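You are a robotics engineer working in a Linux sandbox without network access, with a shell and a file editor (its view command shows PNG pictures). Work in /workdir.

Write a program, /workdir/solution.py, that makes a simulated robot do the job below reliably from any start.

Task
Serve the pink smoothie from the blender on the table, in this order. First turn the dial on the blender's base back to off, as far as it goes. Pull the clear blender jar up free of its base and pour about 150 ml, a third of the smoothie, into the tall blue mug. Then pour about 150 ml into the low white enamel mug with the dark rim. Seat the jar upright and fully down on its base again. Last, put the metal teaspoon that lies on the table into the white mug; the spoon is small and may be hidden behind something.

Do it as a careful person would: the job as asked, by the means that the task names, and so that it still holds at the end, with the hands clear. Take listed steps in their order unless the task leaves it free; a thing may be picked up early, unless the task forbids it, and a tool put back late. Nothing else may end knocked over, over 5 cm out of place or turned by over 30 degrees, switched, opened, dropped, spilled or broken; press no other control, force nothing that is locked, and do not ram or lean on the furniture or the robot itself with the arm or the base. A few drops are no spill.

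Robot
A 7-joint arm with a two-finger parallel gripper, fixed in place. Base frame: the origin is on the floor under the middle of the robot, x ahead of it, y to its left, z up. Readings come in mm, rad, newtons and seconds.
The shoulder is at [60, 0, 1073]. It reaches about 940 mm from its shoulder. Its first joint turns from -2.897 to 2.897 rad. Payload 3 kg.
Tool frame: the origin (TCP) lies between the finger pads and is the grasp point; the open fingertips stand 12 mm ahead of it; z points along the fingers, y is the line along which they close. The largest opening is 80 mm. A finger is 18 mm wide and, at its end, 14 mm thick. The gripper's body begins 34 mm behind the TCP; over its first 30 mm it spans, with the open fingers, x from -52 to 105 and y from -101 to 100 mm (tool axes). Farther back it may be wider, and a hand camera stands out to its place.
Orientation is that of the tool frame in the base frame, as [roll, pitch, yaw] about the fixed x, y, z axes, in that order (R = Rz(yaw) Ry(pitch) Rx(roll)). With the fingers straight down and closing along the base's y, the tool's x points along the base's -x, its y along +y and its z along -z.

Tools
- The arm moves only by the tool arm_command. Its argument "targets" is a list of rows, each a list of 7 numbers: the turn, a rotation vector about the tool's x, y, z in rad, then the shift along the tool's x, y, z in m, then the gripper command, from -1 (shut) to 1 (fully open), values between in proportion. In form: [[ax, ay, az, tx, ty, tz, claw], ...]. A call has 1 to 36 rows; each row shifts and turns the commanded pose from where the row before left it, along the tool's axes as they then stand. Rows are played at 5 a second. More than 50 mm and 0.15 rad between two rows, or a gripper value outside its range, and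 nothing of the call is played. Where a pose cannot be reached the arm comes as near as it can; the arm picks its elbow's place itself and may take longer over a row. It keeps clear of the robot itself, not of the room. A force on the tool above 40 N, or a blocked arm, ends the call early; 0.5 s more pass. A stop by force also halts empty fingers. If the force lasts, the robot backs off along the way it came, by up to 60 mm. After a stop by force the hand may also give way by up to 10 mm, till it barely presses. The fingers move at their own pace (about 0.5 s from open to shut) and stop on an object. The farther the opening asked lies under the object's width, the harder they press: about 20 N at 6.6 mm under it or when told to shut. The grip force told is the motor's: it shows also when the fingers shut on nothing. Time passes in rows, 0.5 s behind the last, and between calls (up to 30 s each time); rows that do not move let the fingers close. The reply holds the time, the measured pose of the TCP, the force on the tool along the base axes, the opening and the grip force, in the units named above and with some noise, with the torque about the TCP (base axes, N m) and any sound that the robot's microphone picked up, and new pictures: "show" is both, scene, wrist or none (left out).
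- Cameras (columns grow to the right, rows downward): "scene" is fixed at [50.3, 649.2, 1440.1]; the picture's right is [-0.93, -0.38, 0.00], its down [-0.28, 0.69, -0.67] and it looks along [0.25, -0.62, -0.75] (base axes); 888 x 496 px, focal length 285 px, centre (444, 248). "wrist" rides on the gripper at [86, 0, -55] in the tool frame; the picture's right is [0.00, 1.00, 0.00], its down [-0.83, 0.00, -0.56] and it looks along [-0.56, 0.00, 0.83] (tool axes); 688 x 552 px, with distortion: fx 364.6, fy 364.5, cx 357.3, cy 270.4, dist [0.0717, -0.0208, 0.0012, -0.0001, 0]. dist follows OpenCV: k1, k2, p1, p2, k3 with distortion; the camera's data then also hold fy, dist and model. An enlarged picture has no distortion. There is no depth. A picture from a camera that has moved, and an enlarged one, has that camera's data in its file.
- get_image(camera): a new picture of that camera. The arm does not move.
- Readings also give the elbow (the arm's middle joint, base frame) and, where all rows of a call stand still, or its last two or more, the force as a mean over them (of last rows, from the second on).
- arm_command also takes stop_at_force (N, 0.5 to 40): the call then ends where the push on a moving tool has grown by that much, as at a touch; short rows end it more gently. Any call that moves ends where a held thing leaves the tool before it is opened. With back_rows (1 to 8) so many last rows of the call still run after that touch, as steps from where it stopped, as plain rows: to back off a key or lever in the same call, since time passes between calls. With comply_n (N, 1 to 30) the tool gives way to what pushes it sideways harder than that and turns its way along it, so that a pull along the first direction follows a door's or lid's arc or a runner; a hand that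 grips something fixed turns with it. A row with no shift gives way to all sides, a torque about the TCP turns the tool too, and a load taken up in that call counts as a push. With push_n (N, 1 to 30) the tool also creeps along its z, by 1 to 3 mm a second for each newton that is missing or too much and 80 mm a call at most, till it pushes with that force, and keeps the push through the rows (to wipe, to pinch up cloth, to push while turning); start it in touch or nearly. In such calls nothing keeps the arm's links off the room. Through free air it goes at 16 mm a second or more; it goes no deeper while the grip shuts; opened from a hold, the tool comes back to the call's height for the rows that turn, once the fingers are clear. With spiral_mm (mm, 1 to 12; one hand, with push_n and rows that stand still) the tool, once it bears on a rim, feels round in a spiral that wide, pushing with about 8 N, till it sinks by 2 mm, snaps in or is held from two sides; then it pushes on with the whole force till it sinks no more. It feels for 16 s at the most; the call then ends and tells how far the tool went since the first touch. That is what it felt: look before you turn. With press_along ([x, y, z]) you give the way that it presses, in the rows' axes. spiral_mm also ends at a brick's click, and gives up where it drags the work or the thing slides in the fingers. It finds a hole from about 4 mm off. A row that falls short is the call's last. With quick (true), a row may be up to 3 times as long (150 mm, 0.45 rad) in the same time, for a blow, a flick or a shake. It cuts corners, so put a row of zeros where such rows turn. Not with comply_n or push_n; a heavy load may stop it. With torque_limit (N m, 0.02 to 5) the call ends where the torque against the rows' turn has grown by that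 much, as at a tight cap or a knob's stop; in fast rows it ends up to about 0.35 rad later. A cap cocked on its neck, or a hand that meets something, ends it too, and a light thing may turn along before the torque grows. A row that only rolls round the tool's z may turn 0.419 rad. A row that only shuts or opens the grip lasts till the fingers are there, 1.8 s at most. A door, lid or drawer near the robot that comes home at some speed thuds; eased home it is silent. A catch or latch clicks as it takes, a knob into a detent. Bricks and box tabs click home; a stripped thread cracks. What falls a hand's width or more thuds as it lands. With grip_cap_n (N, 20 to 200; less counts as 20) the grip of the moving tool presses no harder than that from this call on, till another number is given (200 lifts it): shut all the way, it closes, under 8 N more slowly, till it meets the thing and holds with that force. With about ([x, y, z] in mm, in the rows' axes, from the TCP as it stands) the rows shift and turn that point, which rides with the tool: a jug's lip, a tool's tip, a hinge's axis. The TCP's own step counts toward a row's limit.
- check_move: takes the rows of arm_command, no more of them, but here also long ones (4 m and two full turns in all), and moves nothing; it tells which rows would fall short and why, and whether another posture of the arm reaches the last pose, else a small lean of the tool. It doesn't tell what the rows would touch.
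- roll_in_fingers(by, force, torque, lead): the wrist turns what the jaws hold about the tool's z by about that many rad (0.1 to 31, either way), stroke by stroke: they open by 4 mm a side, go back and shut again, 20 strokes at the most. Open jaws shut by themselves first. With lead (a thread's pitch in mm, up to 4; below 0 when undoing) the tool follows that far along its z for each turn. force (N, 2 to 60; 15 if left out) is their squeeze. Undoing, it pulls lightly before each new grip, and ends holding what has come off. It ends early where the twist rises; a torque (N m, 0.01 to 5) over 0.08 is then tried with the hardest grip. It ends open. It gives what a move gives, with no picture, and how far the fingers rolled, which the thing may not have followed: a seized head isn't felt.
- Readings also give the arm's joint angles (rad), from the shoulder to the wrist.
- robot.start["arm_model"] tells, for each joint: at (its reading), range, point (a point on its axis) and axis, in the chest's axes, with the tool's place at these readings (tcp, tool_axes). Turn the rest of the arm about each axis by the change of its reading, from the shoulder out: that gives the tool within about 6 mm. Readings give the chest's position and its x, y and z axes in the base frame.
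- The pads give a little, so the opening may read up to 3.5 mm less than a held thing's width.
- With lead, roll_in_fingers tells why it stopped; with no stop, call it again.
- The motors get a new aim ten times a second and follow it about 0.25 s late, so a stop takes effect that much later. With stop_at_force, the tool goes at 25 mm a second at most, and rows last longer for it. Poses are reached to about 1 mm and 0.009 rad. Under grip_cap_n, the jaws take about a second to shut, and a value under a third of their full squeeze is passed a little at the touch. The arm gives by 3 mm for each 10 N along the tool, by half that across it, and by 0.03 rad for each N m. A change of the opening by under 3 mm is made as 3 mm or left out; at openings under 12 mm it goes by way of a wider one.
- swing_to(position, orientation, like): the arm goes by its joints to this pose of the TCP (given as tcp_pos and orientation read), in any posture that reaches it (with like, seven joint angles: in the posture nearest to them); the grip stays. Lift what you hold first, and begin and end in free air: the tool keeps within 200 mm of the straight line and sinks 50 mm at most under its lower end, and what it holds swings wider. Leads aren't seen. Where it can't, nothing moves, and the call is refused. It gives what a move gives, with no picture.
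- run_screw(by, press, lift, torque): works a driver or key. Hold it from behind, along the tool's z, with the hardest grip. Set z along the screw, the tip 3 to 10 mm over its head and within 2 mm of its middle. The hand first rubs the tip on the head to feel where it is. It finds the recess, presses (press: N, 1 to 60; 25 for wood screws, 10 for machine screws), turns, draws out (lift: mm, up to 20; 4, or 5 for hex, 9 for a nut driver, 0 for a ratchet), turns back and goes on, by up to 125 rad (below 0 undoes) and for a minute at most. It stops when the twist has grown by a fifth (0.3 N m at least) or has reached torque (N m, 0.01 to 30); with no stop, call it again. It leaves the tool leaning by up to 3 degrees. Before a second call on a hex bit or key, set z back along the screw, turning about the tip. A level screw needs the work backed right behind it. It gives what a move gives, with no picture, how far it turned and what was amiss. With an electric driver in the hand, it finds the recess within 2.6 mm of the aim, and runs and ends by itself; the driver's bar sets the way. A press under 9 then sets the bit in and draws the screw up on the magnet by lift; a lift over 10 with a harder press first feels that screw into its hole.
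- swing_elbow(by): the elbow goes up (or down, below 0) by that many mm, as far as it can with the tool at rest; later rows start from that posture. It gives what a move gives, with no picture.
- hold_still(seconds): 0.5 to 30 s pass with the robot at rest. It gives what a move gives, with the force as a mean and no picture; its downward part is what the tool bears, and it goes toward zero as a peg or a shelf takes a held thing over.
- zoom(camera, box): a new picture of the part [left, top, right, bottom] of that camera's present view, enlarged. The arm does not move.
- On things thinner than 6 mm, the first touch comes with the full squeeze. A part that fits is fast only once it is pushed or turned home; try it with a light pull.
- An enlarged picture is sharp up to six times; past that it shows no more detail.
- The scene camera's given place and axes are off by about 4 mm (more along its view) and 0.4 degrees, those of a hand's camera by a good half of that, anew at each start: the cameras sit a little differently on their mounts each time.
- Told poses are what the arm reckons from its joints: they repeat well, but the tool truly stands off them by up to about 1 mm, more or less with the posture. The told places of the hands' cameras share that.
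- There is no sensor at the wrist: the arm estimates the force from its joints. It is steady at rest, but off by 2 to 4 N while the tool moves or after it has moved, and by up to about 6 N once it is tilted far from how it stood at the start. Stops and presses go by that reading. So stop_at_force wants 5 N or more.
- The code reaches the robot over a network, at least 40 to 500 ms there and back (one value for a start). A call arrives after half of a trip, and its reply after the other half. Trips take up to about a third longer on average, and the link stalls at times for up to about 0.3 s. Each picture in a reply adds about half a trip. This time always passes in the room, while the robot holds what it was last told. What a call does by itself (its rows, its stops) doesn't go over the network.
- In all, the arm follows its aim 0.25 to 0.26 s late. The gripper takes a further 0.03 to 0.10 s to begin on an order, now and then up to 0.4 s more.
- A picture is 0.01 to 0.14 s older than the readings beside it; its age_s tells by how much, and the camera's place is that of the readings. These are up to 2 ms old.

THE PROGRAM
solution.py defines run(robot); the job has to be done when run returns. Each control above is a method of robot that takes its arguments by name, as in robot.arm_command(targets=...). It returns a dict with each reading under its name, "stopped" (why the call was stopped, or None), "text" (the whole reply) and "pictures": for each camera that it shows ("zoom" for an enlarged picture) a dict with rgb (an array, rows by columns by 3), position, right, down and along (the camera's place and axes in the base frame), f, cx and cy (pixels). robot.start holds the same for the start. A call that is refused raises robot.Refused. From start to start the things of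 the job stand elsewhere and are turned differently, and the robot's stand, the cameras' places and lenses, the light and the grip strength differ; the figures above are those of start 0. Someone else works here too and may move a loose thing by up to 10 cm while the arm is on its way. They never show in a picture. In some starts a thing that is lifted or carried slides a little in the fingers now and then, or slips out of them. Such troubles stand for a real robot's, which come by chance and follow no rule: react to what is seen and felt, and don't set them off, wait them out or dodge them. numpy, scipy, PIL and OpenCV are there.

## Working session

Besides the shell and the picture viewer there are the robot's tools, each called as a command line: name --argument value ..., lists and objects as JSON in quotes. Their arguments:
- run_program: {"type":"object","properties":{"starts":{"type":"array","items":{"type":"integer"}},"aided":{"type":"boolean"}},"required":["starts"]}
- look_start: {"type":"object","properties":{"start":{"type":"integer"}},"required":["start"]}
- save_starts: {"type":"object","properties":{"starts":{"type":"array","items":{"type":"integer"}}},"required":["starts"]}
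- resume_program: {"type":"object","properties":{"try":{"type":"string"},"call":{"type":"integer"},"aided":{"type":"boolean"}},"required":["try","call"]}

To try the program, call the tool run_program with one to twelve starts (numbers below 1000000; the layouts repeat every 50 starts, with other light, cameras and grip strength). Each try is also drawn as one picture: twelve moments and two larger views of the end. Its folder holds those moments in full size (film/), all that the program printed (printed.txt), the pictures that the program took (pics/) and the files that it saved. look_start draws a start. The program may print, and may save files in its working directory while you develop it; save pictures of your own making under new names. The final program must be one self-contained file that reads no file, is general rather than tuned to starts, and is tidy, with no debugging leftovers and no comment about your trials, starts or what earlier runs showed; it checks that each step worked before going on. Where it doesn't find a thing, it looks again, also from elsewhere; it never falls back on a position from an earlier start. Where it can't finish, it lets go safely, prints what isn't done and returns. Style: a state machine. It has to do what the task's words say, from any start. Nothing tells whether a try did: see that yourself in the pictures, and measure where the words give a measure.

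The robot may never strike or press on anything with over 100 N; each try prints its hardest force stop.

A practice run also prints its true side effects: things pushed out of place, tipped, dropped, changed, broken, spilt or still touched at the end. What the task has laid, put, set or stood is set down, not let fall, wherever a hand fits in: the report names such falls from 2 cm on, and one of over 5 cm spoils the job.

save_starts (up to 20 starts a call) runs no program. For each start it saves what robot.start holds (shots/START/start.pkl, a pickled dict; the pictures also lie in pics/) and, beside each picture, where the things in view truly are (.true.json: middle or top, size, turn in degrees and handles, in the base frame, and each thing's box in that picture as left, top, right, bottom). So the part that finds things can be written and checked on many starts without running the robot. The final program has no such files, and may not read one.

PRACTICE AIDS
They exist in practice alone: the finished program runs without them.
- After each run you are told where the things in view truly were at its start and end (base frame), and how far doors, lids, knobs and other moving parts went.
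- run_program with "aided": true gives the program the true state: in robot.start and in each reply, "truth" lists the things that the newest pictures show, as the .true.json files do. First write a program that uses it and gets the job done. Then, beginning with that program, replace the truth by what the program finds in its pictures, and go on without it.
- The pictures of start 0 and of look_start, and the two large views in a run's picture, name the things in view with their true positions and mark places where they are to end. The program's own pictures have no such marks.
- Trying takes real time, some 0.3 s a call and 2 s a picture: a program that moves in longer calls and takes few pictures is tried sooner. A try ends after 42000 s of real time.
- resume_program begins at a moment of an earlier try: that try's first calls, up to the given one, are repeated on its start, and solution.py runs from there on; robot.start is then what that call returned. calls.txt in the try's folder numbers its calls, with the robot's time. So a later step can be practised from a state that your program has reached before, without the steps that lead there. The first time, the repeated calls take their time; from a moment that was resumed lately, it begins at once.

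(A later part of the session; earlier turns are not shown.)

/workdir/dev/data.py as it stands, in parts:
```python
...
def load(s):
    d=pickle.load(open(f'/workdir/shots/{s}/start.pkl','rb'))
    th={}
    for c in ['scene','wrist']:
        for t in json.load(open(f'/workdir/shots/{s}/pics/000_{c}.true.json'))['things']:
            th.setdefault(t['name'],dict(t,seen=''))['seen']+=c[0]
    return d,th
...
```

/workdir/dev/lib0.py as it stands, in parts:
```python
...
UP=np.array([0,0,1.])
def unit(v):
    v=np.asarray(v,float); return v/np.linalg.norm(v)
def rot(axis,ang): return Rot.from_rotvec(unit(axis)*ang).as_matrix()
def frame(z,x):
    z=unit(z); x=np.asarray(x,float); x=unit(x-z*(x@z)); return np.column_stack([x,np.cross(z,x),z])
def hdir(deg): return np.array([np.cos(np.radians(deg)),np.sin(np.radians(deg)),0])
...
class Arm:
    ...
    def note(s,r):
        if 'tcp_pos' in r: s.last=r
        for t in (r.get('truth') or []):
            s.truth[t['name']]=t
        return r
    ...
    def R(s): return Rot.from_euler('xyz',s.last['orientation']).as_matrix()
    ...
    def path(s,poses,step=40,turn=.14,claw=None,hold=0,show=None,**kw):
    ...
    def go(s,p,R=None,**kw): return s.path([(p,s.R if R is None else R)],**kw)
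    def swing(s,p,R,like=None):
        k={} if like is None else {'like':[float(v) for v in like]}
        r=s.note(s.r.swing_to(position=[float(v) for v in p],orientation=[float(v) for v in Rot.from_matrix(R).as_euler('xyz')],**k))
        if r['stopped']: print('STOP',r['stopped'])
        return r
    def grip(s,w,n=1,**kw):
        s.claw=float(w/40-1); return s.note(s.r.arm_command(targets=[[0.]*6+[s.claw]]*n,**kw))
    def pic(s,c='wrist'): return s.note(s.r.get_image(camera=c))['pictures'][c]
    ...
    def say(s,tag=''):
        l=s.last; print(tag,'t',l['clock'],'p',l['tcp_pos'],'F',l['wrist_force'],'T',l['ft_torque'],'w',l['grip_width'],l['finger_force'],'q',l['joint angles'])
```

View /tmp/a.jpg

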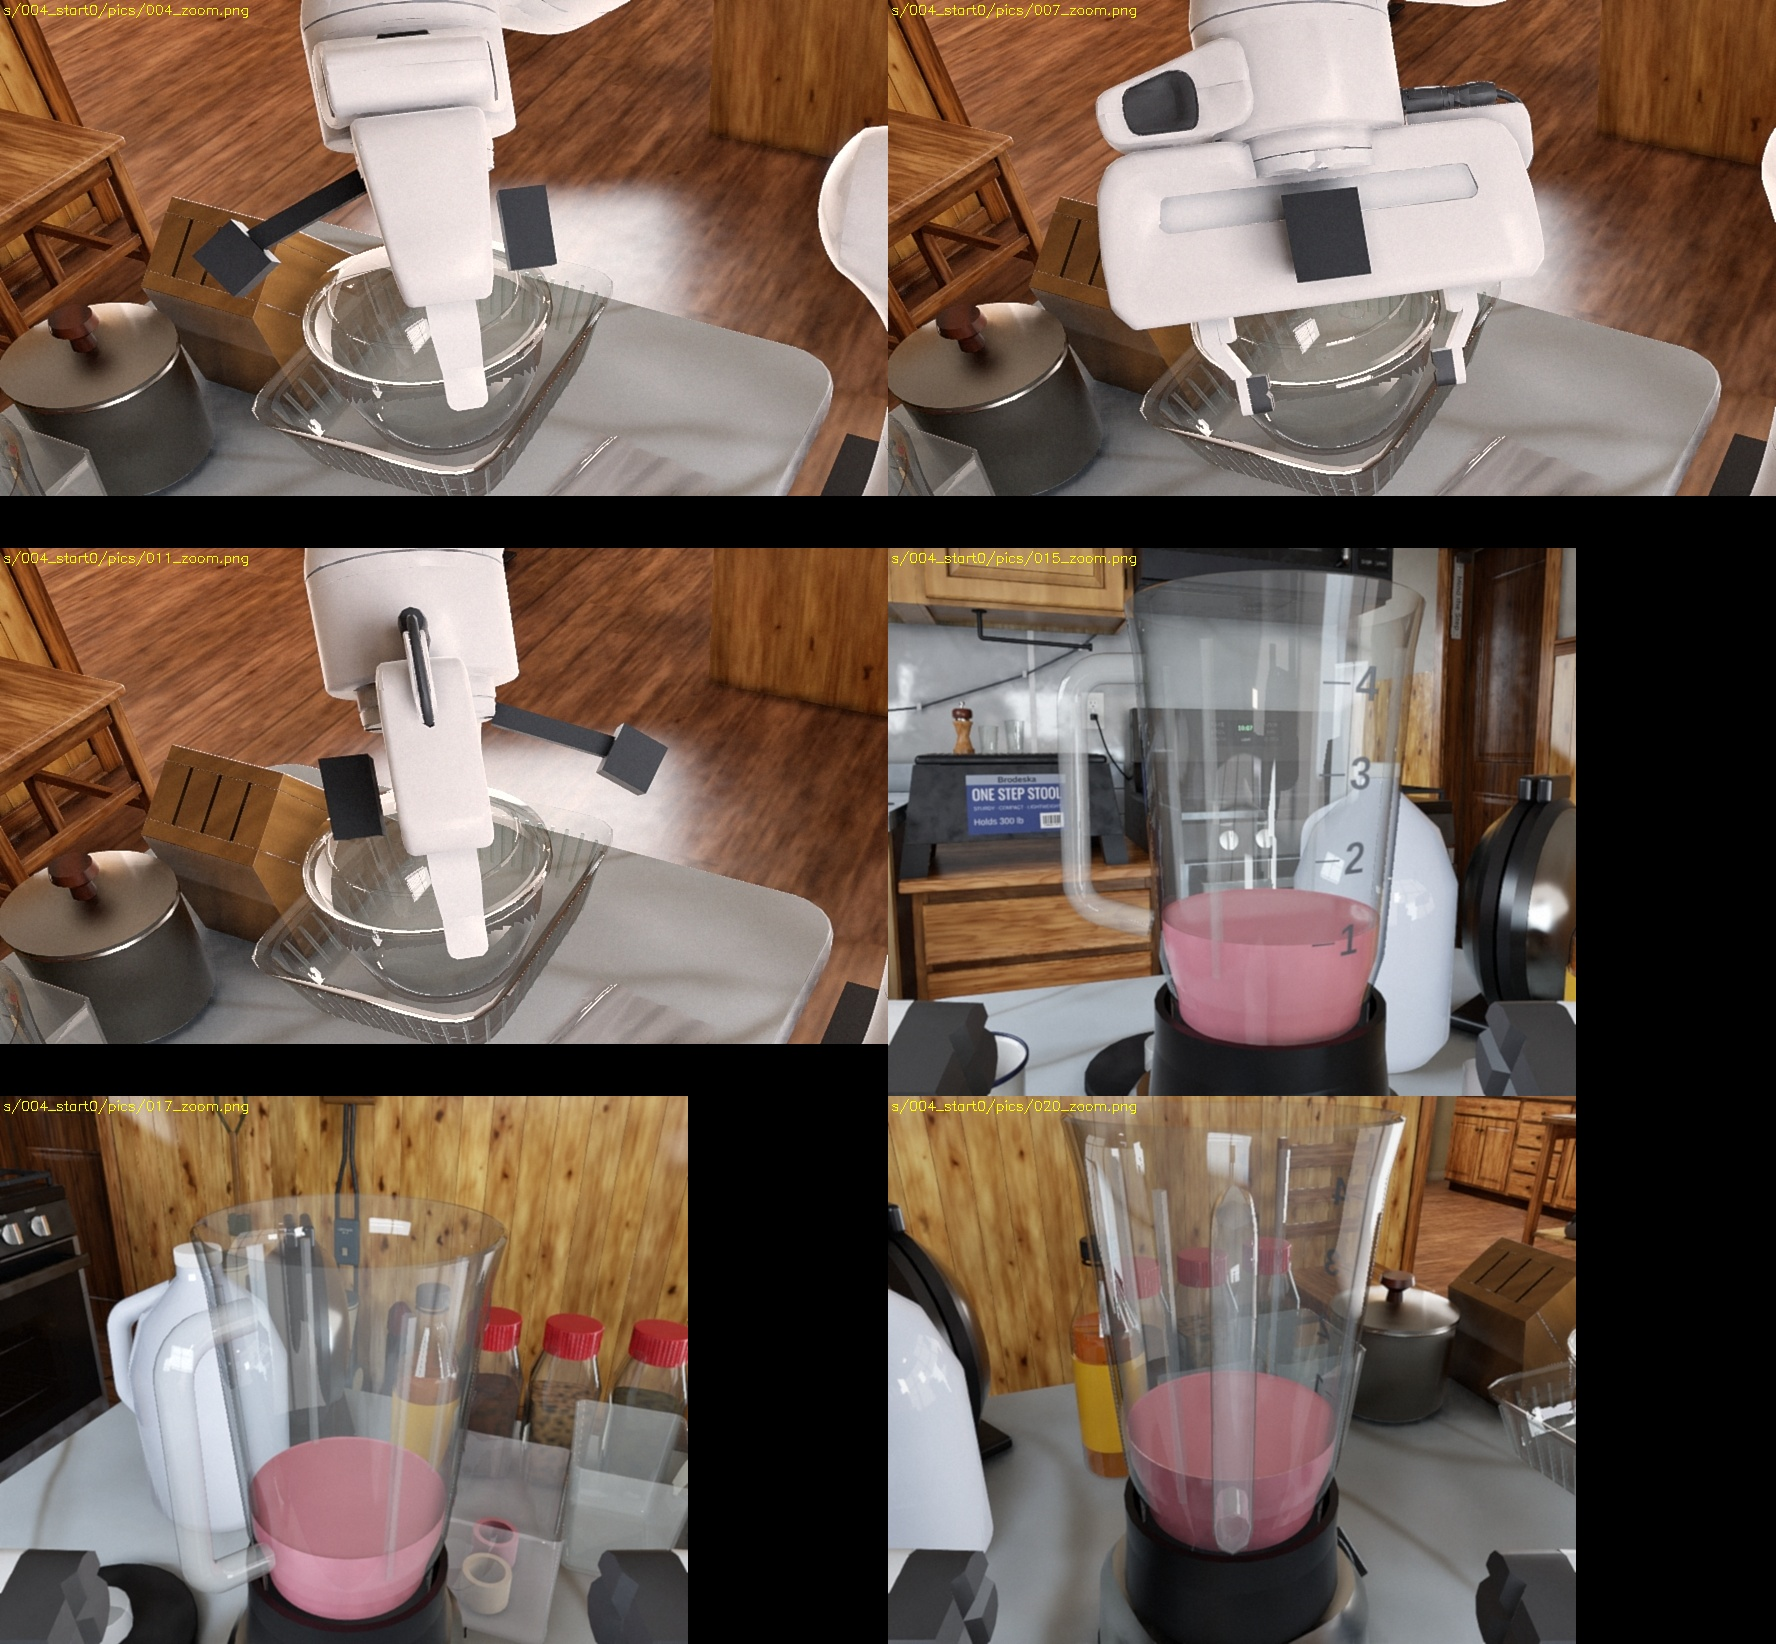

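```bash
cd /workdir; cat > dev/vis.py <<'E'
import json,cv2,numpy as np
from lib0 import *
def loadpic(f):
    c={k:(np.array(v,float) if isinstance(v,list) else v) for k,v in json.load(open(f[:-4]+'.json')).items()}
    c['rgb']=cv2.imread(f)[:,:,::-1].copy(); return c
def project(c,P):
    d=np.asarray(P,float)-c['position']; z=np.maximum(d@c['along'],1e-3)
    x=d@c['right']/z; y=d@c['down']/z
    if c.get('dist') is not None:
        k1,k2,p1,p2,k3=c['dist']; r2=np.minimum(x*x+y*y,2.2); g=1+k1*r2+k2*r2*r2+k3*r2**3
        x,y=x*g+2*p1*x*y+p2*(r2+2*x*x),y*g+p1*(r2+2*y*y)+2*p2*x*y
    return np.stack([c['cx']+c['f']*x,c['cy']+c.get('fy',c['f'])*y],-1)
def rect(c,o,u,v,ur,vr,s=3,grid=10):
    U,V=np.meshgrid(np.arange(ur[0],ur[1],1/s),np.arange(vr[1],vr[0],-1/s))
    px=project(c,np.asarray(o)+U[...,None]*np.asarray(u)+V[...,None]*np.asarray(v)).astype(np.float32)-0.5
    im=cv2.remap(c['rgb'][:,:,::-1],px[...,0],px[...,1],cv2.INTER_CUBIC)
    if grid:
        for a in range(int(np.ceil(ur[0]/grid))*grid,ur[1],grid):
            for b in range(int(np.ceil(vr[0]/grid))*grid,vr[1],grid):
                cv2.circle(im,(int((a-ur[0])*s),int((vr[1]-b)*s)),1,(0,255,0),-1)
            if a%(2*grid)==0: cv2.putText(im,str(a),(int((a-ur[0])*s)-10,12),0,.4,(0,255,255))
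        for b in range(int(np.ceil(vr[0]/grid))*grid,vr[1],grid):
            if b%(2*grid)==0: cv2.putText(im,str(b),(0,int((vr[1]-b)*s)+4),0,.4,(0,255,255))
    return im
E
cat > /tmp/a.py <<'E'
import sys; sys.path.insert(0,'/workdir/dev')
from vis import *; from sheet import sheet
D='runs/004_start0/pics/'
a=rect(loadpic(D+'015_zoom.png'),[490,500,0],-hdir(158),UP,(-130,90),(880,1130),3.5)
sc=loadpic(D+'000_scene.png'); P=np.array([300,300,1150.]); v=unit(P-sc['position']); z=unit(-UP-v*(-UP@v)); R=frame(z,-np.cross(v,z))
b=rect(loadpic(D+'011_zoom.png'),[286.7,318.2,1116.7],R[:,0],-R[:,2],(-70,120),(-20,150),3.5)
c=rect(loadpic(D+'020_zoom.png'),np.array([490,500,0])+hdir(158)*104,hdir(248),UP,(-40,40),(930,1130),4)
cv2.imwrite('/tmp/a.jpg',np.hstack([np.pad(i,((0,875-i.shape[0]),(0,0),(0,0))) for i in (a,b,c)]))
E
python3 /tmp/a.py
```

```text
(no output)
```

View /tmp/a.jpg

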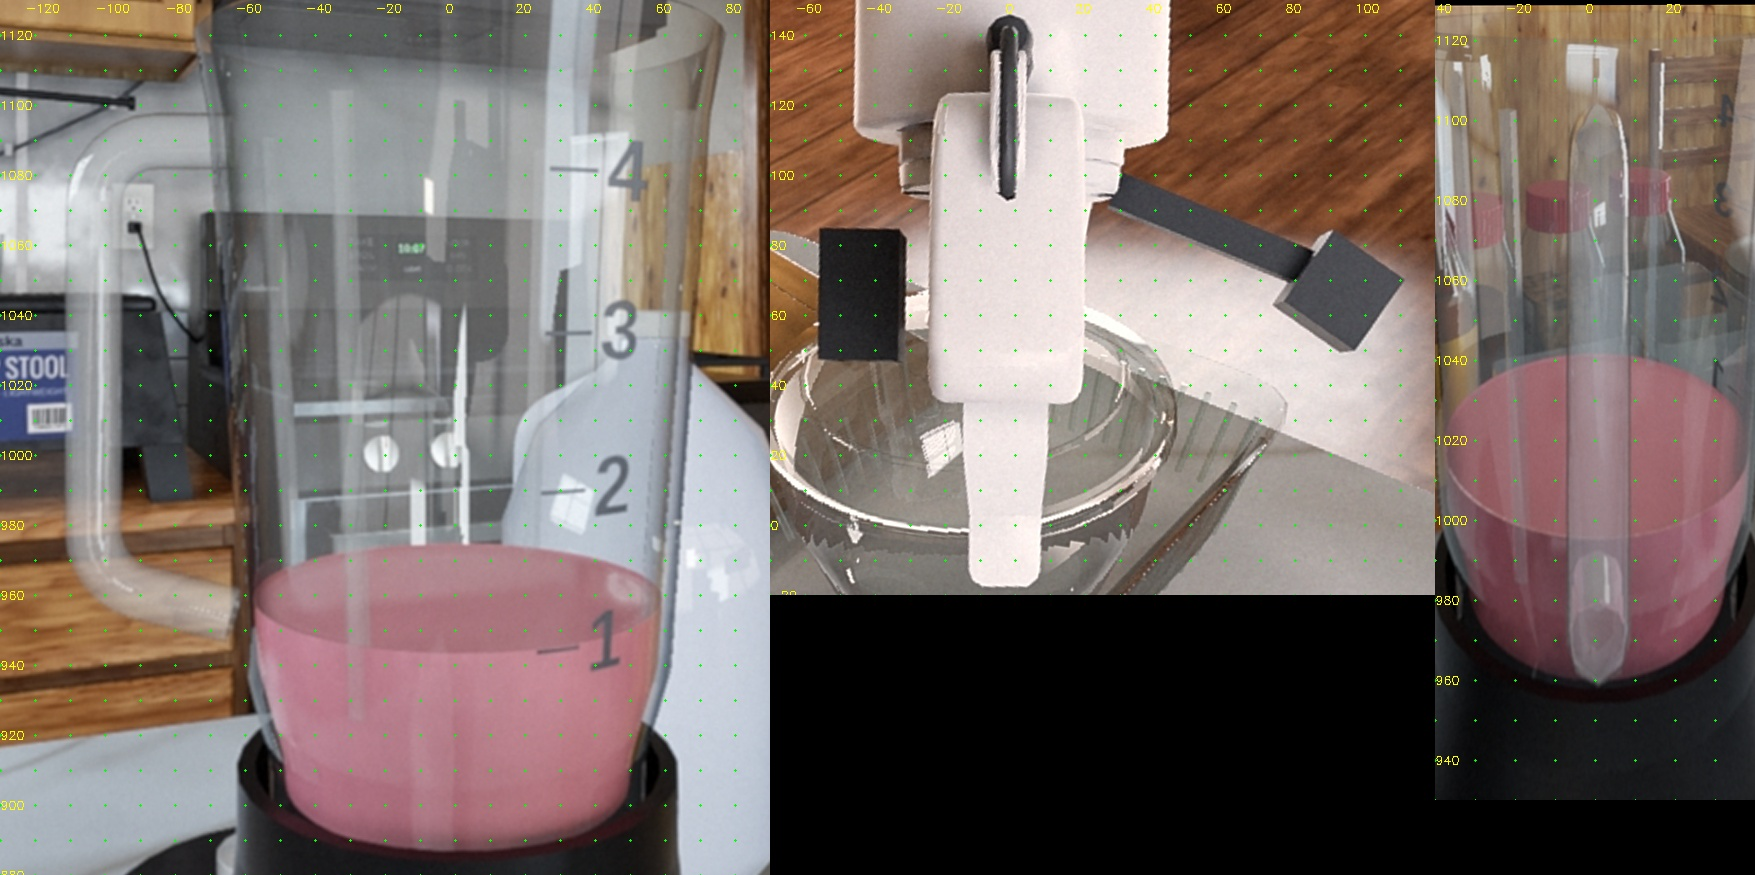

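```bash
cd /workdir
cat > /tmp/a.py <<'E'
import sys; sys.path.insert(0,'/workdir/dev')
from vis import *; from sheet import sheet
D='runs/003_start0/pics/'
n=hdir(-82); r=hdir(8); a=n*np.cos(.09)+UP*np.sin(.09); u=np.cross(a,r)
piv=np.array([490,500,820])+n*78.8
R=rot(-a,np.radians(60))
ims=[]
for s in (18,7):
  for f in ('008','011'):
    ims.append(rect(loadpic(D+f+'_zoom.png'),piv+a*s,R@r,R@u,(-28,28),(-28,28),7,5))
cv2.imwrite('/tmp/a.jpg',np.clip(np.hstack(ims)*1.8,0,255))
E
python3 /tmp/a.py
```

```text
[ WARN:0@0.510] global loadsave.cpp:1063 imwrite_ Unsupported depth image for selected encoder is fallbacked to CV_8U.
```

View /tmp/a.jpg

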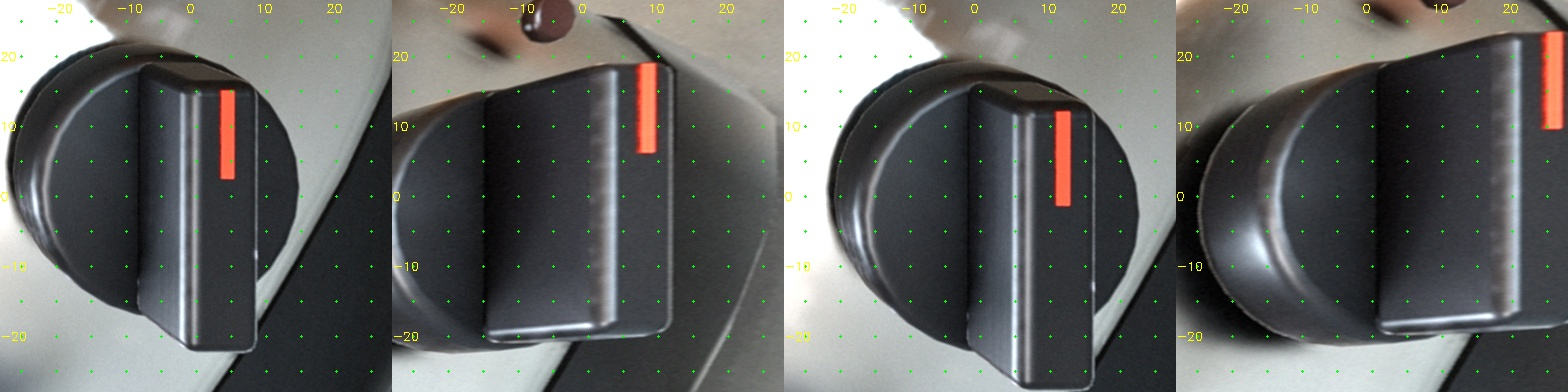

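```bash
cd /workdir
cat > dev/e3.py <<'E'
def run(robot):
    a=Arm(robot)
    B=np.array([490,500,760.])
    n=hdir(-82); r=hdir(8); ax=n*np.cos(.09)+UP*np.sin(.09); u=np.cross(ax,r)
    front=B+[0,0,60]+n*78.8+ax*23.3
    phi,t=np.radians(-22),np.radians(48)
    up=u*np.cos(phi)+r*np.sin(phi); rt=np.cross(up,ax)
    R=frame(-(ax*np.cos(t)+up*np.sin(t)),ax)
    def tcp(deg,gap=0,e=8.):
        th=np.radians(deg); d=u*np.cos(th)+r*np.sin(th); side=-np.cross(d,ax)
        c=front-d*12+side*(5+gap)
        apex=c-ax*e+up*e/np.tan(t)
        return apex-rt*14+R[:,0]*9-R[:,2]*10
    a.grip(0)
    a.swing(tcp(60,10)+ax*70+UP*100,R); a.say()
    a.go(tcp(60,10)+ax*50,R,hold=2,show='wrist'); a.say()
    a.go(tcp(60,8),R,step=8,hold=3,show='both'); a.say('pre')
    for deg in (60,50,40,30,20,10,5,0,-4,-8,-12):
        a.go(tcp(deg),R,step=1,hold=3,stop_at_force=12); a.say(deg); print('   err',(a.p-tcp(deg)).round(1),[l for l in a.last['text'].split('\n') if 'sound' in l or 'hear' in l], a.truth['blender dial']['now'])
        if deg in(30,0,-12): a.pic(); print(a.truth['blender dial']['now'])
    a.go(tcp(0,3),R,step=3)
    a.go(tcp(0,3)+ax*50,R,step=10,hold=2,show='wrist'); print(a.truth['blender dial']['now'])
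    a.go(tcp(0,3)+ax*70+UP*200,R,claw=1)
    h=hdir(158); G=B+h*103+UP*300; R=frame(-h,UP)
    a.go(B+[-200,-120,360],a.R)
    a.swing(G+h*80+UP*20,R); a.say()
    a.go(G+h*60,R,hold=1,show='both',claw=.2); a.say()
    a.go(G,R,step=12,hold=3,show='wrist'); a.say('at')
    a.grip(0,4); a.say('shut')
    for dz in (2,4,7,10,15,25,40):
        a.go(G+UP*dz,R,step=2,hold=3); a.say(dz); print(a.last['text'].split('\n')[-1][:200])
    a.pic(); a.pic('scene'); print(a.truth['blender jar'])
    a.note(robot.hold_still(seconds=10)); a.say(); a.pic(); print(a.truth['blender jar'])
E
cat dev/lib0.py dev/e3.py > solution.py
```

```text
(no output)
```

run_program --starts '[0]' --aided true

```text
start 0: the program ran to its end; ended at 70 s after 37 calls; force stops 1, the hardest at 40 N; side effects: none; picture: runs/005_start0/film.png
truly, at the start (base frame, mm): blender dial middle [502.0, 413.0, 821.0], turned to 60.0 degrees (shut 0.0, open 60.0); blender jar middle [476.0, 498.0, 1006.0], turned 8.0 degrees; tall mug middle [325.0, 295.0, 823.0], turned 169.0 degrees; enamel mug middle [322.0, 652.0, 800.0], turned 88.0 degrees; coffee spoon middle [341.0, 433.0, 767.0], turned -81.0 degrees
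truly, at the end (base frame, mm): blender dial middle [502.0, 413.0, 821.0], turned to 0.0 degrees (shut 0.0, open 60.0); blender jar middle [478.0, 502.0, 1006.0], turned -17.0 degrees; tall mug middle [315.0, 294.0, 823.0], turned 156.0 degrees; enamel mug middle [322.0, 652.0, 800.0], turned 88.0 degrees; cordless blender middle [490.0, 500.0, 838.0], turned 8.0 degrees; white cap middle [685.0, 715.0, 1029.0], turned 20.0 degrees; blender lid middle [485.0, 710.0, 777.0], turned 0.0 degrees; lid middle [765.0, 515.0, 988.0], turned 50.0 degrees; gallon jug middle [680.0, 727.0, 891.0], turned 20.0 degrees; clear bag middle [665.0, 425.0, 808.0]; vinegar bottle middle [765.0, 515.0, 876.0], turned 50.0 degrees
truly, parts that move: blender dial turns from 0 (shut) to 60 (open) degrees: 60 at the start, -0 to 60 on the way, 0 at the end
nk.py:74: UserWarning: Gimbal lock detected. Setting third angle to zero since it is not possible to uniquely determine all angles.
 t 41.1 p [320.0, 568.6, 1080.0] F [-1.7, -0.9, 1.0] T [-0.16, 0.01, 0.31] w 80.0 0.1 q [0.639, 0.941, 1.189, 1.724, -2.049, 2.395, -0.965]
 t 42.1 p [338.6, 560.6, 1059.8] F [-3.5, 1.2, 0.3] T [-0.02, 0.06, 0.26] w 48.0 0.0 q [0.606, 0.948, 1.166, 1.752, -2.049, 2.363, -0.932]
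at t 44.5 p [390.2, 541.4, 1061.4] F [-10.6, 4.3, 4.2] T [0.09, -0.21, 0.68] w 48.6 0.8 q [0.473, 0.913, 1.176, 1.822, -2.091, 2.274, -0.942]
shut t 46.2 p [394.9, 538.9, 1059.9] F [-3.1, 0.9, 0.9] T [-0.11, 0.12, 0.26] w 0.0 15.9 q [0.475, 0.916, 1.169, 1.81, -2.084, 2.281, -0.944]
2 t 47.8 p [394.9, 538.5, 1061.9] F [-1.7, 2.1, 0.8] T [-0.03, -0.03, 0.09] w 0.0 15.9 q [0.468, 0.909, 1.173, 1.819, -2.086, 2.272, -0.946]
stops so far: 6, the hardest at 40 N
4 t 49.4 p [394.7, 538.6, 1064.2] F [-1.3, 0.8, -0.2] T [-0.01, -0.13, 0.15] w 0.0 15.4 q [0.466, 0.904, 1.175, 1.82, -2.084, 2.272, -0.948]
stops so far: 6, the hardest at 40 N
7 t 51.0 p [394.6, 539.1, 1067.5] F [-3.4, -0.3, -0.2] T [-0.08, -0.09, 0.28] w 0.0 16.1 q [0.473, 0.902, 1.173, 1.81, -2.079, 2.278, -0.953]
stops so far: 6, the hardest at 40 N
10 t 52.5 p [394.3, 537.9, 1069.7] F [-1.6, -0.7, -0.1] T [0.03, -0.03, 0.34] w 0.0 15.8 q [0.468, 0.897, 1.176, 1.813, -2.075, 2.276, -0.955]
stops so far: 6, the hardest at 40 N
15 t 54.3 p [394.3, 538.3, 1075.4] F [-3.1, -0.1, 1.7] T [0.09, 0.14, 0.37] w 0.0 16.1 q [0.461, 0.883, 1.182, 1.82, -2.073, 2.267, -0.962]
stops so far: 6, the hardest at 40 N
25 t 56.5 p [394.6, 538.8, 1084.1] F [-3.1, -1.0, -0.6] T [-0.02, -0.11, 0.35] w 0.0 15.8 q [0.457, 0.867, 1.187, 1.817, -2.066, 2.26, -0.974]
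stops so far: 6, the hardest at 40 N
40 t 59.3 p [394.5, 539.5, 1100.7] F [-3.2, -1.5, -0.6] T [0.01, -0.12, 0.35] w 0.0 15.5 q [0.45, 0.855, 1.21, 1.805, -2.07, 2.269, -1.004]
stops so far: 6, the hardest at 40 N
{'name': 'blender jar', 'centre': [478.0, 502.0, 1006.0], 'size': [177.0, 148.0, 223.0], 'yaw': -17.0, 'tilt': 0, 'foot_top_z': [895.0, 1118.0], 'handles': [[420.0, 574.0, 1022.0]]}
 t 70.1 p [394.5, 539.5, 1100.7] F [-3.2, -1.4, -0.6] T [0.01, -0.12, 0.36] w 0.0 15.2 q [0.45, 0.855, 1.21, 1.805, -2.07, 2.269, -1.004]
{'name': 'blender jar', 'centre': [478.0, 502.0, 1006.0], 'size': [177.0, 148.0, 223.0], 'yaw': -17.0, 'tilt': 0, 'foot_top_z': [895.0, 1118.0], 'handles': [[420.0, 574.0, 1022.0]]}
```

```bash
cd /workdir; head -42 runs/005_start0/printed.txt | sed 's/ q \[.*//' | cut -c1-200; cut -c1-150 runs/005_start0/calls.txt | head -28; ls runs/005_start0/pics/*.png | xargs -n1 basename | tr '\n' ' '
```

```text
 t 5.3 p [480.7, 320.8, 938.8] F [-2.5, -0.4, 0.4] T [0.22, -0.12, 0.07] w 0.0 15.3
STOP stopped in row 3: the force on the tool passed its limit at 40 N (the readings are from after the stop); the commanded pose is now the measured one
 t 6.5 p [479.9, 330.2, 891.5] F [-1.3, -1.0, -0.4] T [0.16, 0.13, 0.09] w 0.0 0.0
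pre t 9.9 p [471.9, 389.8, 831.5] F [-0.8, -3.0, -0.5] T [0.39, -0.09, 0.22] w 0.0 0.1
60 t 13.0 p [476.6, 389.0, 823.9] F [-1.9, 0.0, 3.3] T [0.11, 0.08, 0.24] w 0.0 0.0
   err [ 0.5 -0.7  0.3] [] 54.7
50 t 14.8 p [477.0, 388.9, 821.5] F [-0.4, -2.2, 1.8] T [0.21, 0.12, 0.15] w 0.0 0.0
   err [ 0.4 -0.7  0.1] [] 43.7
40 t 16.6 p [478.0, 389.3, 819.7] F [-0.8, -4.9, 3.0] T [0.32, 0.13, 0.16] w 0.0 0.0
   err [ 0.5 -0.2  0.3] [] 34.6
STOP stopped in row 6: the arm was blocked (forearm on something outside); the commanded pose is now the measured one
30 t 18.4 p [480.5, 389.1, 818.7] F [-1.5, -1.1, 0.5] T [0.31, -0.04, -0.01] w 0.0 0.0
   err [ 1.8 -0.4  1.3] [] 18.2
18.2
STOP stopped in row 3: the arm was blocked (forearm on something outside); the commanded pose is now the measured one
20 t 19.7 p [480.7, 389.0, 818.2] F [-1.7, -0.2, -0.7] T [0.27, -0.02, -0.08] w 0.0 0.2
   err [ 0.4 -0.6  2.4] [] 14.8
STOP stopped in row 5: the arm was blocked (forearm on something outside); the commanded pose is now the measured one
10 t 21.3 p [482.6, 388.6, 817.6] F [-2.2, -1.9, -1.8] T [0.36, -0.04, -0.04] w 0.0 0.2
   err [ 0.5 -1.1  3.2] [] 5.4
STOP stopped in row 4: the arm was blocked (forearm on something outside); the commanded pose is now the measured one
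5 t 22.5 p [483.6, 388.9, 816.8] F [-2.9, -3.5, -3.5] T [0.42, 0.0, 0.15] w 0.0 0.1
   err [ 0.6 -0.9  3. ] [] -0.0
0 t 24.5 p [484.2, 389.4, 816.5] F [-5.8, -3.3, 5.5] T [0.15, -0.05, 0.0] w 0.0 0.1
   err [ 0.1 -0.5  3.1] [] -0.0
-0.0
-4 t 26.6 p [484.4, 390.4, 813.6] F [-6.6, -4.6, 6.8] T [0.15, -0.16, 0.07] w 0.0 0.1
   err [-0.5  0.4  0.6] [] -0.0
-8 t 28.2 p [485.5, 390.5, 813.5] F [-12.7, -0.7, 4.1] T [0.18, -0.08, 0.15] w 0.0 0.1
   err [-0.3  0.4  0.7] [] -0.0
-12 t 29.8 p [486.2, 391.0, 813.5] F [-14.4, -1.4, 5.4] T [0.17, -0.09, 0.15] w 0.0 0.1
   err [-0.4  0.8  0.9] [] -0.0
-0.0
STOP stopped in row 2: the arm was blocked (hand on something outside); the commanded pose is now the measured one
0.0
 t 41.1 p [320.0, 568.6, 1080.0] F [-1.7, -0.9, 1.0] T [-0.16, 0.01, 0.31] w 80.0 0.1
 t 42.1 p [338.6, 560.6, 1059.8] F [-3.5, 1.2, 0.3] T [-0.02, 0.06, 0.26] w 48.0 0.0
at t 44.5 p [390.2, 541.4, 1061.4] F [-10.6, 4.3, 4.2] T [0.09, -0.21, 0.68] w 48.6 0.8
shut t 46.2 p [394.9, 538.9, 1059.9] F [-3.1, 0.9, 0.9] T [-0.11, 0.12, 0.26] w 0.0 15.9
2 t 47.8 p [394.9, 538.5, 1061.9] F [-1.7, 2.1, 0.8] T [-0.03, -0.03, 0.09] w 0.0 15.9
1 1.2 s arm_command
2 5.3 s swing_to
3 6.5 s arm_command
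4 9.9 s arm_command
5 13.0 s arm_command
6 14.8 s arm_command
7 16.6 s arm_command
8 18.4 s arm_command
9 18.5 s get_image
10 19.7 s arm_command
11 21.3 s arm_command
12 22.5 s arm_command
13 24.5 s arm_command
14 24.6 s get_image
15 26.6 s arm_command
16 28.2 s arm_command
17 29.8 s arm_command
18 29.9 s get_image
19 31.2 s arm_command
20 33.2 s arm_command
21 35.0 s arm_command
22 36.8 s arm_command
23 41.1 s swing_to
24 42.1 s arm_command
25 44.5 s arm_command
26 46.2 s arm_command
27 47.8 s arm_command
28 49.4 s arm_command
000_scene.png 000_wrist.png 004_wrist.png 005_scene.png 005_wrist.png 011_wrist.png 017_wrist.png 022_wrist.png 024_wrist.png 030_scene.png 030_wrist.png 031_wrist.png 042_wrist.png 044_scene.png 047_wrist.png 
```

View /workdir/runs/005_start0/film.png

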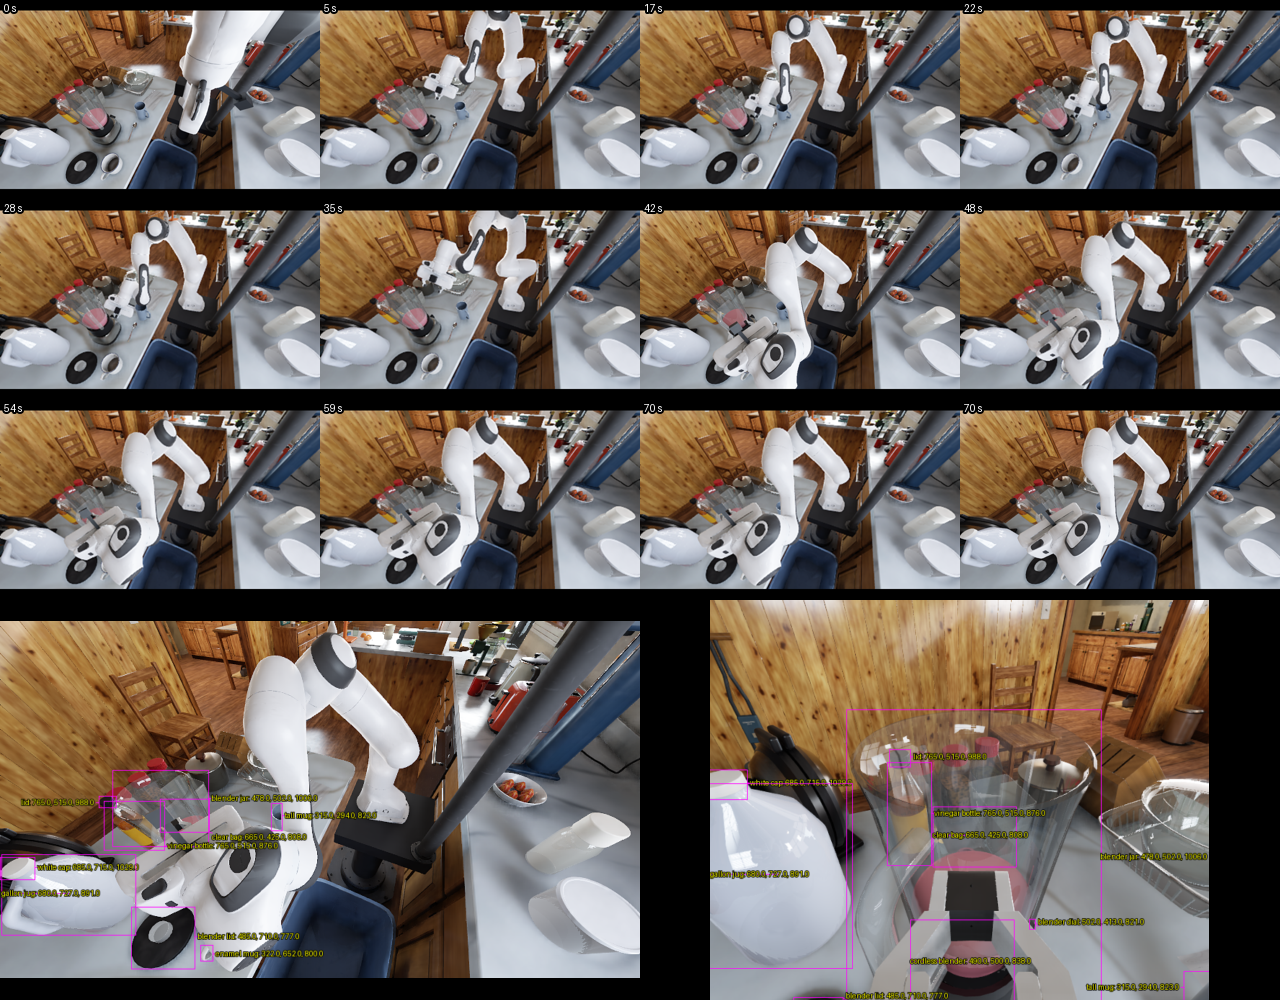

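View /tmp/a.jpg

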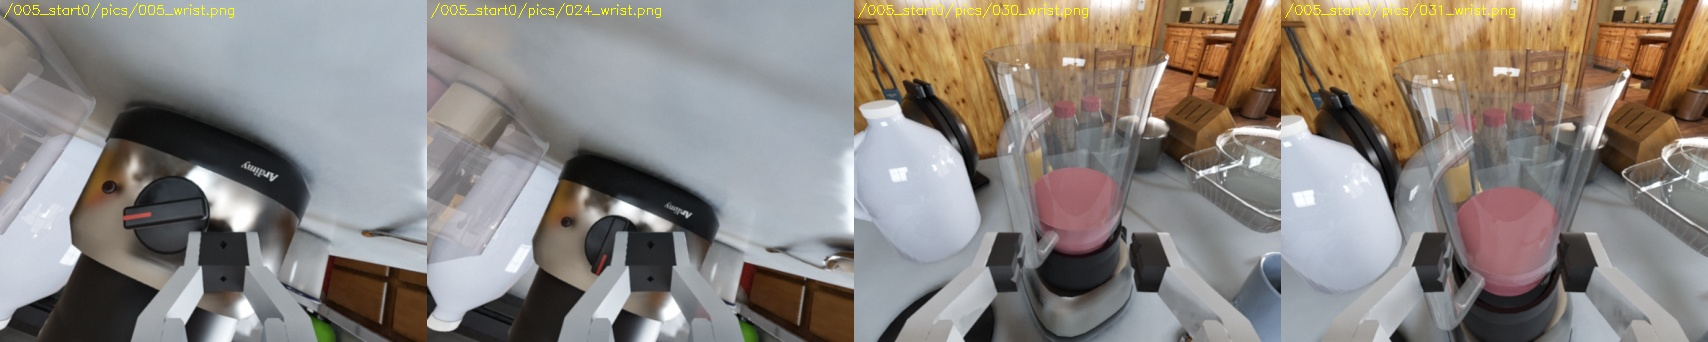

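```bash
cd /workdir
cat > dev/kin.py <<'E'
class Kinematics:
    """The arm's joints and a skin of spheres, for many postures at once."""

    def __init__(self, start):
        model = start['arm_model']
        chest, axes = np.array(start['chest position']), np.array(start['chest axes'])
        self.home = np.array(model['at'])
        self.low, self.high = np.array(model['range']).T
        self.points = chest + np.array(model['point']) @ axes
        self.axes = np.array([unit(a) for a in np.array(model['axis']) @ axes])
        self.tcp = np.array(start['tcp_pos'])
        self.tool = Rot.from_euler('xyz', start['orientation']).as_matrix()
        self.cross = np.cross(np.eye(3)[None], self.axes[:, None, :])
        self.shoulder = self.points[1]
        elbow, wrist = self.points[3], self.points[5]
        upper, hinge, fore, side = self.axes[2:6]
        skin = [(2, self.shoulder + upper * s, 62) for s in (130, 200, 270)]
        skin += [(3, elbow + hinge * s, 60) for s in (-55, 0, 55)]
        skin += [(4, wrist - fore * back + side * out, r) for back, out, r in (
            (300, 0, 62), (230, 0, 60), (180, 45, 52), (130, 80, 42), (80, 90, 44), (0, 78, 56), (0, 35, 56))]
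        skin += [(5, wrist - side * 5, 54)]
        skin += [(5, self.tcp - self.tool[:, 2] * s, 54) for s in (190, 250)]
        skin += [(6, self.tcp + self.tool @ at, r) for *at, r in HAND_SKIN]
        self.link = np.array([s[0] for s in skin])
        self.skin = np.array([s[1] for s in skin])
        self.radii = np.array([s[2] for s in skin], float)

    def links(self, q):
        turn, shift = np.tile(np.eye(3), (len(q), 1, 1)), np.zeros((len(q), 3))
        turns, shifts = [], []
        for k, point, angle in zip(self.cross, self.points, (q - self.home).T):
            angle = angle[:, None, None]
            after = turn @ (np.eye(3) + np.sin(angle) * k + (1 - np.cos(angle)) * (k @ k))
            turn, shift = after, shift + (turn - after) @ point
            turns.append(turn)
            shifts.append(shift)
        return np.stack(turns, 1), np.stack(shifts, 1)

    def tool_pose(self, q):
        turns, shifts = self.links(q)
        return turns[:, 6] @ self.tcp + shifts[:, 6], turns[:, 6] @ self.tool

    def spheres(self, q):
        turns, shifts = self.links(q)
        return np.einsum('nsij,sj->nsi', turns[:, self.link], self.skin) + shifts[:, self.link]

    def solve(self, q, p, R, steps=40):
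        """Postures near q that put the tool at (p, R), and which of them got there."""
        for _ in range(steps):
            turns, shifts = self.links(q)
            tcp = turns[:, 6] @ self.tcp + shifts[:, 6]
            twist = Rot.from_matrix(R @ (turns[:, 6] @ self.tool).transpose(0, 2, 1)).as_rotvec()
            error = np.hstack([(p - tcp) / 300, twist])
            miss = np.linalg.norm(error, axis=1)
            if miss.max() < 1e-3:
                break
            axes = np.einsum('nkij,kj->nki', turns, self.axes)
            points = np.einsum('nkij,kj->nki', turns, self.points) + shifts
            jac = np.concatenate([np.cross(axes, tcp[:, None] - points) / 300, axes], 2)
            for _ in range(2):
                gram = jac.transpose(0, 2, 1) @ jac + 2e-3 * np.eye(6)
                step = (jac @ np.linalg.solve(gram, error[..., None]))[..., 0]
                stuck = ((q <= self.low) & (step < 0)) | ((q >= self.high) & (step > 0))
                jac = jac * ~stuck[..., None]
            step *= np.minimum(1, 0.4 / np.maximum(np.abs(step).max(1, keepdims=True), 1e-9))
            q = np.clip(q + step, self.low, self.high)
        return q, miss < 4e-3

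    def slack(self, q):
        """How far the postures are from the joints' stops and from a stretched elbow, in rad."""
        return np.minimum(np.minimum(q - self.low, self.high - q).min(-1), q[..., 3] - 0.55)

    def seeds(self, count, rng):
        return rng.uniform(self.low, self.high, (count, 7)) * [0.6, 0.8, 0.7, 1, 0.9, 1, 1]
E
cat > dev/skin.py <<'E'
HAND_SKIN = ([(0, y, -57, 23) for y in range(-84, 85, 21)] + [(0, y, -84, 28) for y in range(-78, 79, 26)]
             + [(0, 0, -140, 52), (0, -70, -122, 32), (0, 70, -122, 32), (-40, 0, -65, 25),
                (95, 0, -67, 22), (60, 0, -85, 12)])
E
cat > /tmp/a.py <<'E'
import sys,re,time; sys.path.insert(0,'/workdir/dev')
from vis import *; from data import *
exec(open('dev/skin.py').read()); exec(open('dev/kin.py').read())
d,_=load(0); K=Kinematics(d)
def parse(f):
    o=[]
    for l in open(f):
        m=re.search(r' p (\[.*?\]).* q (\[.*?\])',l)
        if m: o.append((np.array(eval(m[1])),np.array(eval(m[2]))))
    return o
np.set_printoptions(precision=2,suppress=True,linewidth=200)
for f in ['003','004','005']:
    o=parse(f'runs/{f}_start0/printed.txt'); prev=K.home
    for p,q in o[:15]:
        P,R=K.tool_pose(q[None]); P0,R0=K.tool_pose(prev[None]); qq=prev[None]
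        w=Rot.from_matrix(R0[0].T@R[0]).as_rotvec()
        for s in np.linspace(0,1,30): qq,ok=K.solve(qq,P0+(P-P0)*s,R0[0]@Rot.from_rotvec(w*s).as_matrix())
        S=K.spheres(q[None])[0]; dr=np.linalg.norm(S[:,:2]-[342,290],axis=1)-39; dz=S[:,2]-885
        dist=np.hypot(np.maximum(dr,0),np.maximum(dz,0))-K.radii
        if np.abs(q-prev).max()>.03: print(f,'fkerr',P[0]-p,'pred err',qq[0]-q,'mug',dist.min().round(),dist.argmin())
        prev=q
t=time.time(); q,ok=K.solve(K.seeds(500,np.random.default_rng(0)),P,R); print(time.time()-t,ok.mean())
E
python3 /tmp/a.py
```

```text
003 fkerr [0.02 0.11 0.26] pred err [ 0.01 -0.01 -0.02  0.01  0.01 -0.   -0.01] mug 311.0 3
003 fkerr [-0.56  0.2   0.01] pred err [-0.01 -0.02 -0.    0.04  0.01 -0.02 -0.  ] mug 271.0 3
003 fkerr [ 0.48 -0.5  -0.13] pred err [-0. -0.  0.  0. -0. -0.  0.] mug 373.0 16
003 fkerr [-0.49 -0.2  -0.69] pred err [ 0. -0. -0.  0. -0. -0.  0.] mug 235.0 24
003 fkerr [-0.37 -0.58 -0.22] pred err [ 0.01 -0.   -0.01 -0.    0.01  0.   -0.  ] mug 91.0 24
003 fkerr [0.4  0.22 0.89] pred err [ 0.01  0.   -0.01  0.    0.   -0.   -0.  ] mug 94.0 36
003 fkerr [ 0.04 -0.22 -0.41] pred err [ 0.01 -0.   -0.01  0.   -0.02 -0.    0.01] mug 161.0 36
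003 fkerr [-0.44  0.24 -0.4 ] pred err [-0.13 -0.19  0.15 -0.    0.42  0.01 -0.3 ] mug 225.0 16
004 fkerr [ 0.76 -0.52 -0.47] pred err [-2.96 -0.84  1.65 -0.23  1.47  1.8   4.81] mug 209.0 24
004 fkerr [ 0.66 -0.5   0.17] pred err [ 0.61 -0.12 -0.53  0.03 -0.36 -0.15  0.29] mug 214.0 36
004 fkerr [-0.12  0.01  0.31] pred err [ 0.27  0.04 -0.22  0.02 -0.11 -0.1   0.09] mug 210.0 16
004 fkerr [ 0.25 -0.18 -0.21] pred err [ 0.93 -0.25 -0.83  0.03  0.21  0.33  0.15] mug 29.0 35
004 fkerr [ 0.07 -0.51  0.09] pred err [ 0. -0.  0.  0.  0.  0.  0.] mug 96.0 9
004 fkerr [-0.71 -0.42  0.19] pred err [-0.   -0.01 -0.01  0.    0.03  0.    0.02] mug 51.0 3
005 fkerr [ 0.44 -0.15  0.02] pred err [ 3.14 -1.21 -3.05  0.04  0.49 -0.02 -0.4 ] mug 44.0 24
005 fkerr [-0.25 -0.26 -0.09] pred err [-0.    0.    0.    0.    0.01  0.   -0.01] mug -1.0 24
005 fkerr [ 0.85 -0.51 -0.11] pred err [-0.    0.    0.    0.    0.01  0.   -0.01] mug -20.0 34
005 fkerr [-0.27 -0.46 -0.48] pred err [ 1.85  0.34 -2.62  0.07  1.7  -1.27 -0.39] mug 253.0 3
0.09144115447998047 0.542
```

```bash
cd /workdir
cat > dev/plan0.py <<'E'
import warnings; warnings.filterwarnings('ignore',message='Gimbal')
def gaps(S,radii,cyl,table=760):
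    cyl=np.array(cyl,float)
    dr=np.linalg.norm(S[...,None,:2]-cyl[:,:2],axis=-1)-cyl[:,2]; dz=np.maximum(S[...,None,2]-cyl[:,4],cyl[:,3]-S[...,None,2])
    d=np.hypot(np.maximum(dr,0),np.maximum(dz,0))+np.minimum(np.maximum(dr,dz),0)
    return (np.minimum(d.min(-1),S[...,2]-table)-radii).min(-1)
class Arm2(Arm):
    def __init__(s,robot,start=None):
        Arm.__init__(s,robot); s.K=Kinematics(start or robot.start); s.rng=np.random.default_rng(0); s.cyl=[]
    @property
    def q(s): return np.array(s.last['joint angles'])
    def gap(s,q): return gaps(s.K.spheres(q),s.K.radii,s.cyl)
    def line(s,a,b): return s.gap(np.linspace(a,b,int(np.abs(a-b).max()/.05)+2)).min()
    def postures(s,p,R):
        q,ok=s.K.solve(np.vstack([s.q,s.K.seeds(200,s.rng)]),p,R); q=q[ok]
        return q[(s.gap(q)>10)&(s.K.slack(q)>.15)]
    def travel(s,p,R,q=None):
        if q is None:
            qs=s.postures(p,R); q=qs[np.argmin(np.linalg.norm(qs-s.q,axis=1)-np.minimum(s.gap(qs),80)/40-3*np.minimum(s.K.slack(qs),.5))]
        need=min(30,s.gap(np.array([s.q,q])).min()-3); way=[q]
        if s.line(s.q,q)<need:
            vs=np.clip((s.q+q)/2+s.rng.normal(size=(400,7))*np.linspace(.1,1,400)[:,None],s.K.low+.2,s.K.high-.2)
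            way=[next(v for v in vs[s.gap(vs)>40] if min(s.line(s.q,v),s.line(v,q))>=need),q]
        for w in way:
            n=int(np.abs(w-s.q).max()/1.6)+1
            for v in np.linspace(s.q,w,n+1)[1:]:
                P,RR=s.K.tool_pose(v[None]); s.swing(P[0],RR[0],v); print('  swing',s.last['clock'],'qerr',np.abs(s.q-v).max().round(3))
def mug_axis(t,r):
    return np.r_[t['centre'][:2],760]-hdir(t['yaw'])*(t['size'][0]/2-r)
def true_world(T):
    j=T['blender jar']; B=np.r_[j['centre'][:2],760]+hdir(j['yaw'])*14.2; h=hdir(j['yaw']+150)
    b=mug_axis(T['tall mug'],39); w=mug_axis(T['enamel mug'],43)
    room=lambda x,y:(B+hdir(j['yaw']-8)*x+hdir(j['yaw']+82)*y)[:2]
    return B,h,b,w,[(*B[:2],75,760,1118),(*(B+h*90)[:2],25,940,1100),(*B[:2],98,760,865),(*B[:2],63,760,916),(*b[:2],75,760,885),(*w[:2],75,760,840),(*room(190,227),90,760,1035),(*room(45,-485),150,760,951),(*room(175,-75),80,760,871),(*room(330,-150),150,760,1000)]
E
cat > dev/e4.py <<'E'
def run(robot):
    a=Arm2(robot); B,h,b,w,a.cyl=true_world(a.truth)
    G=B+h*103+UP*300; R=frame(-h,UP)
    a.travel(G+h*80+UP*20,R); a.say()
    a.go(G+h*60,R,hold=1,show='wrist',claw=.2); a.say(); print(a.truth['blender jar'])
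    a.go(G,R,step=12,hold=3,show='wrist'); a.say('at')
    a.grip(0,4); a.say('shut')
    for dz in (1,2,4,7,10,15,25,50):
        a.go(G+UP*dz,R,step=2,hold=3); a.say(dz); print([l for l in a.last['text'].split('\n')[11:] if 'chest' not in l])
        if dz in (4,15): a.pic(); print(a.truth['blender jar'])
    a.pic(); a.pic('scene'); print(a.truth['blender jar'])
    a.note(robot.hold_still(seconds=10)); a.say(); a.pic(); print(a.truth['blender jar'])
E
cat dev/{lib0,skin,kin,plan0,e4}.py > solution.py
```

```text
(no output)
```

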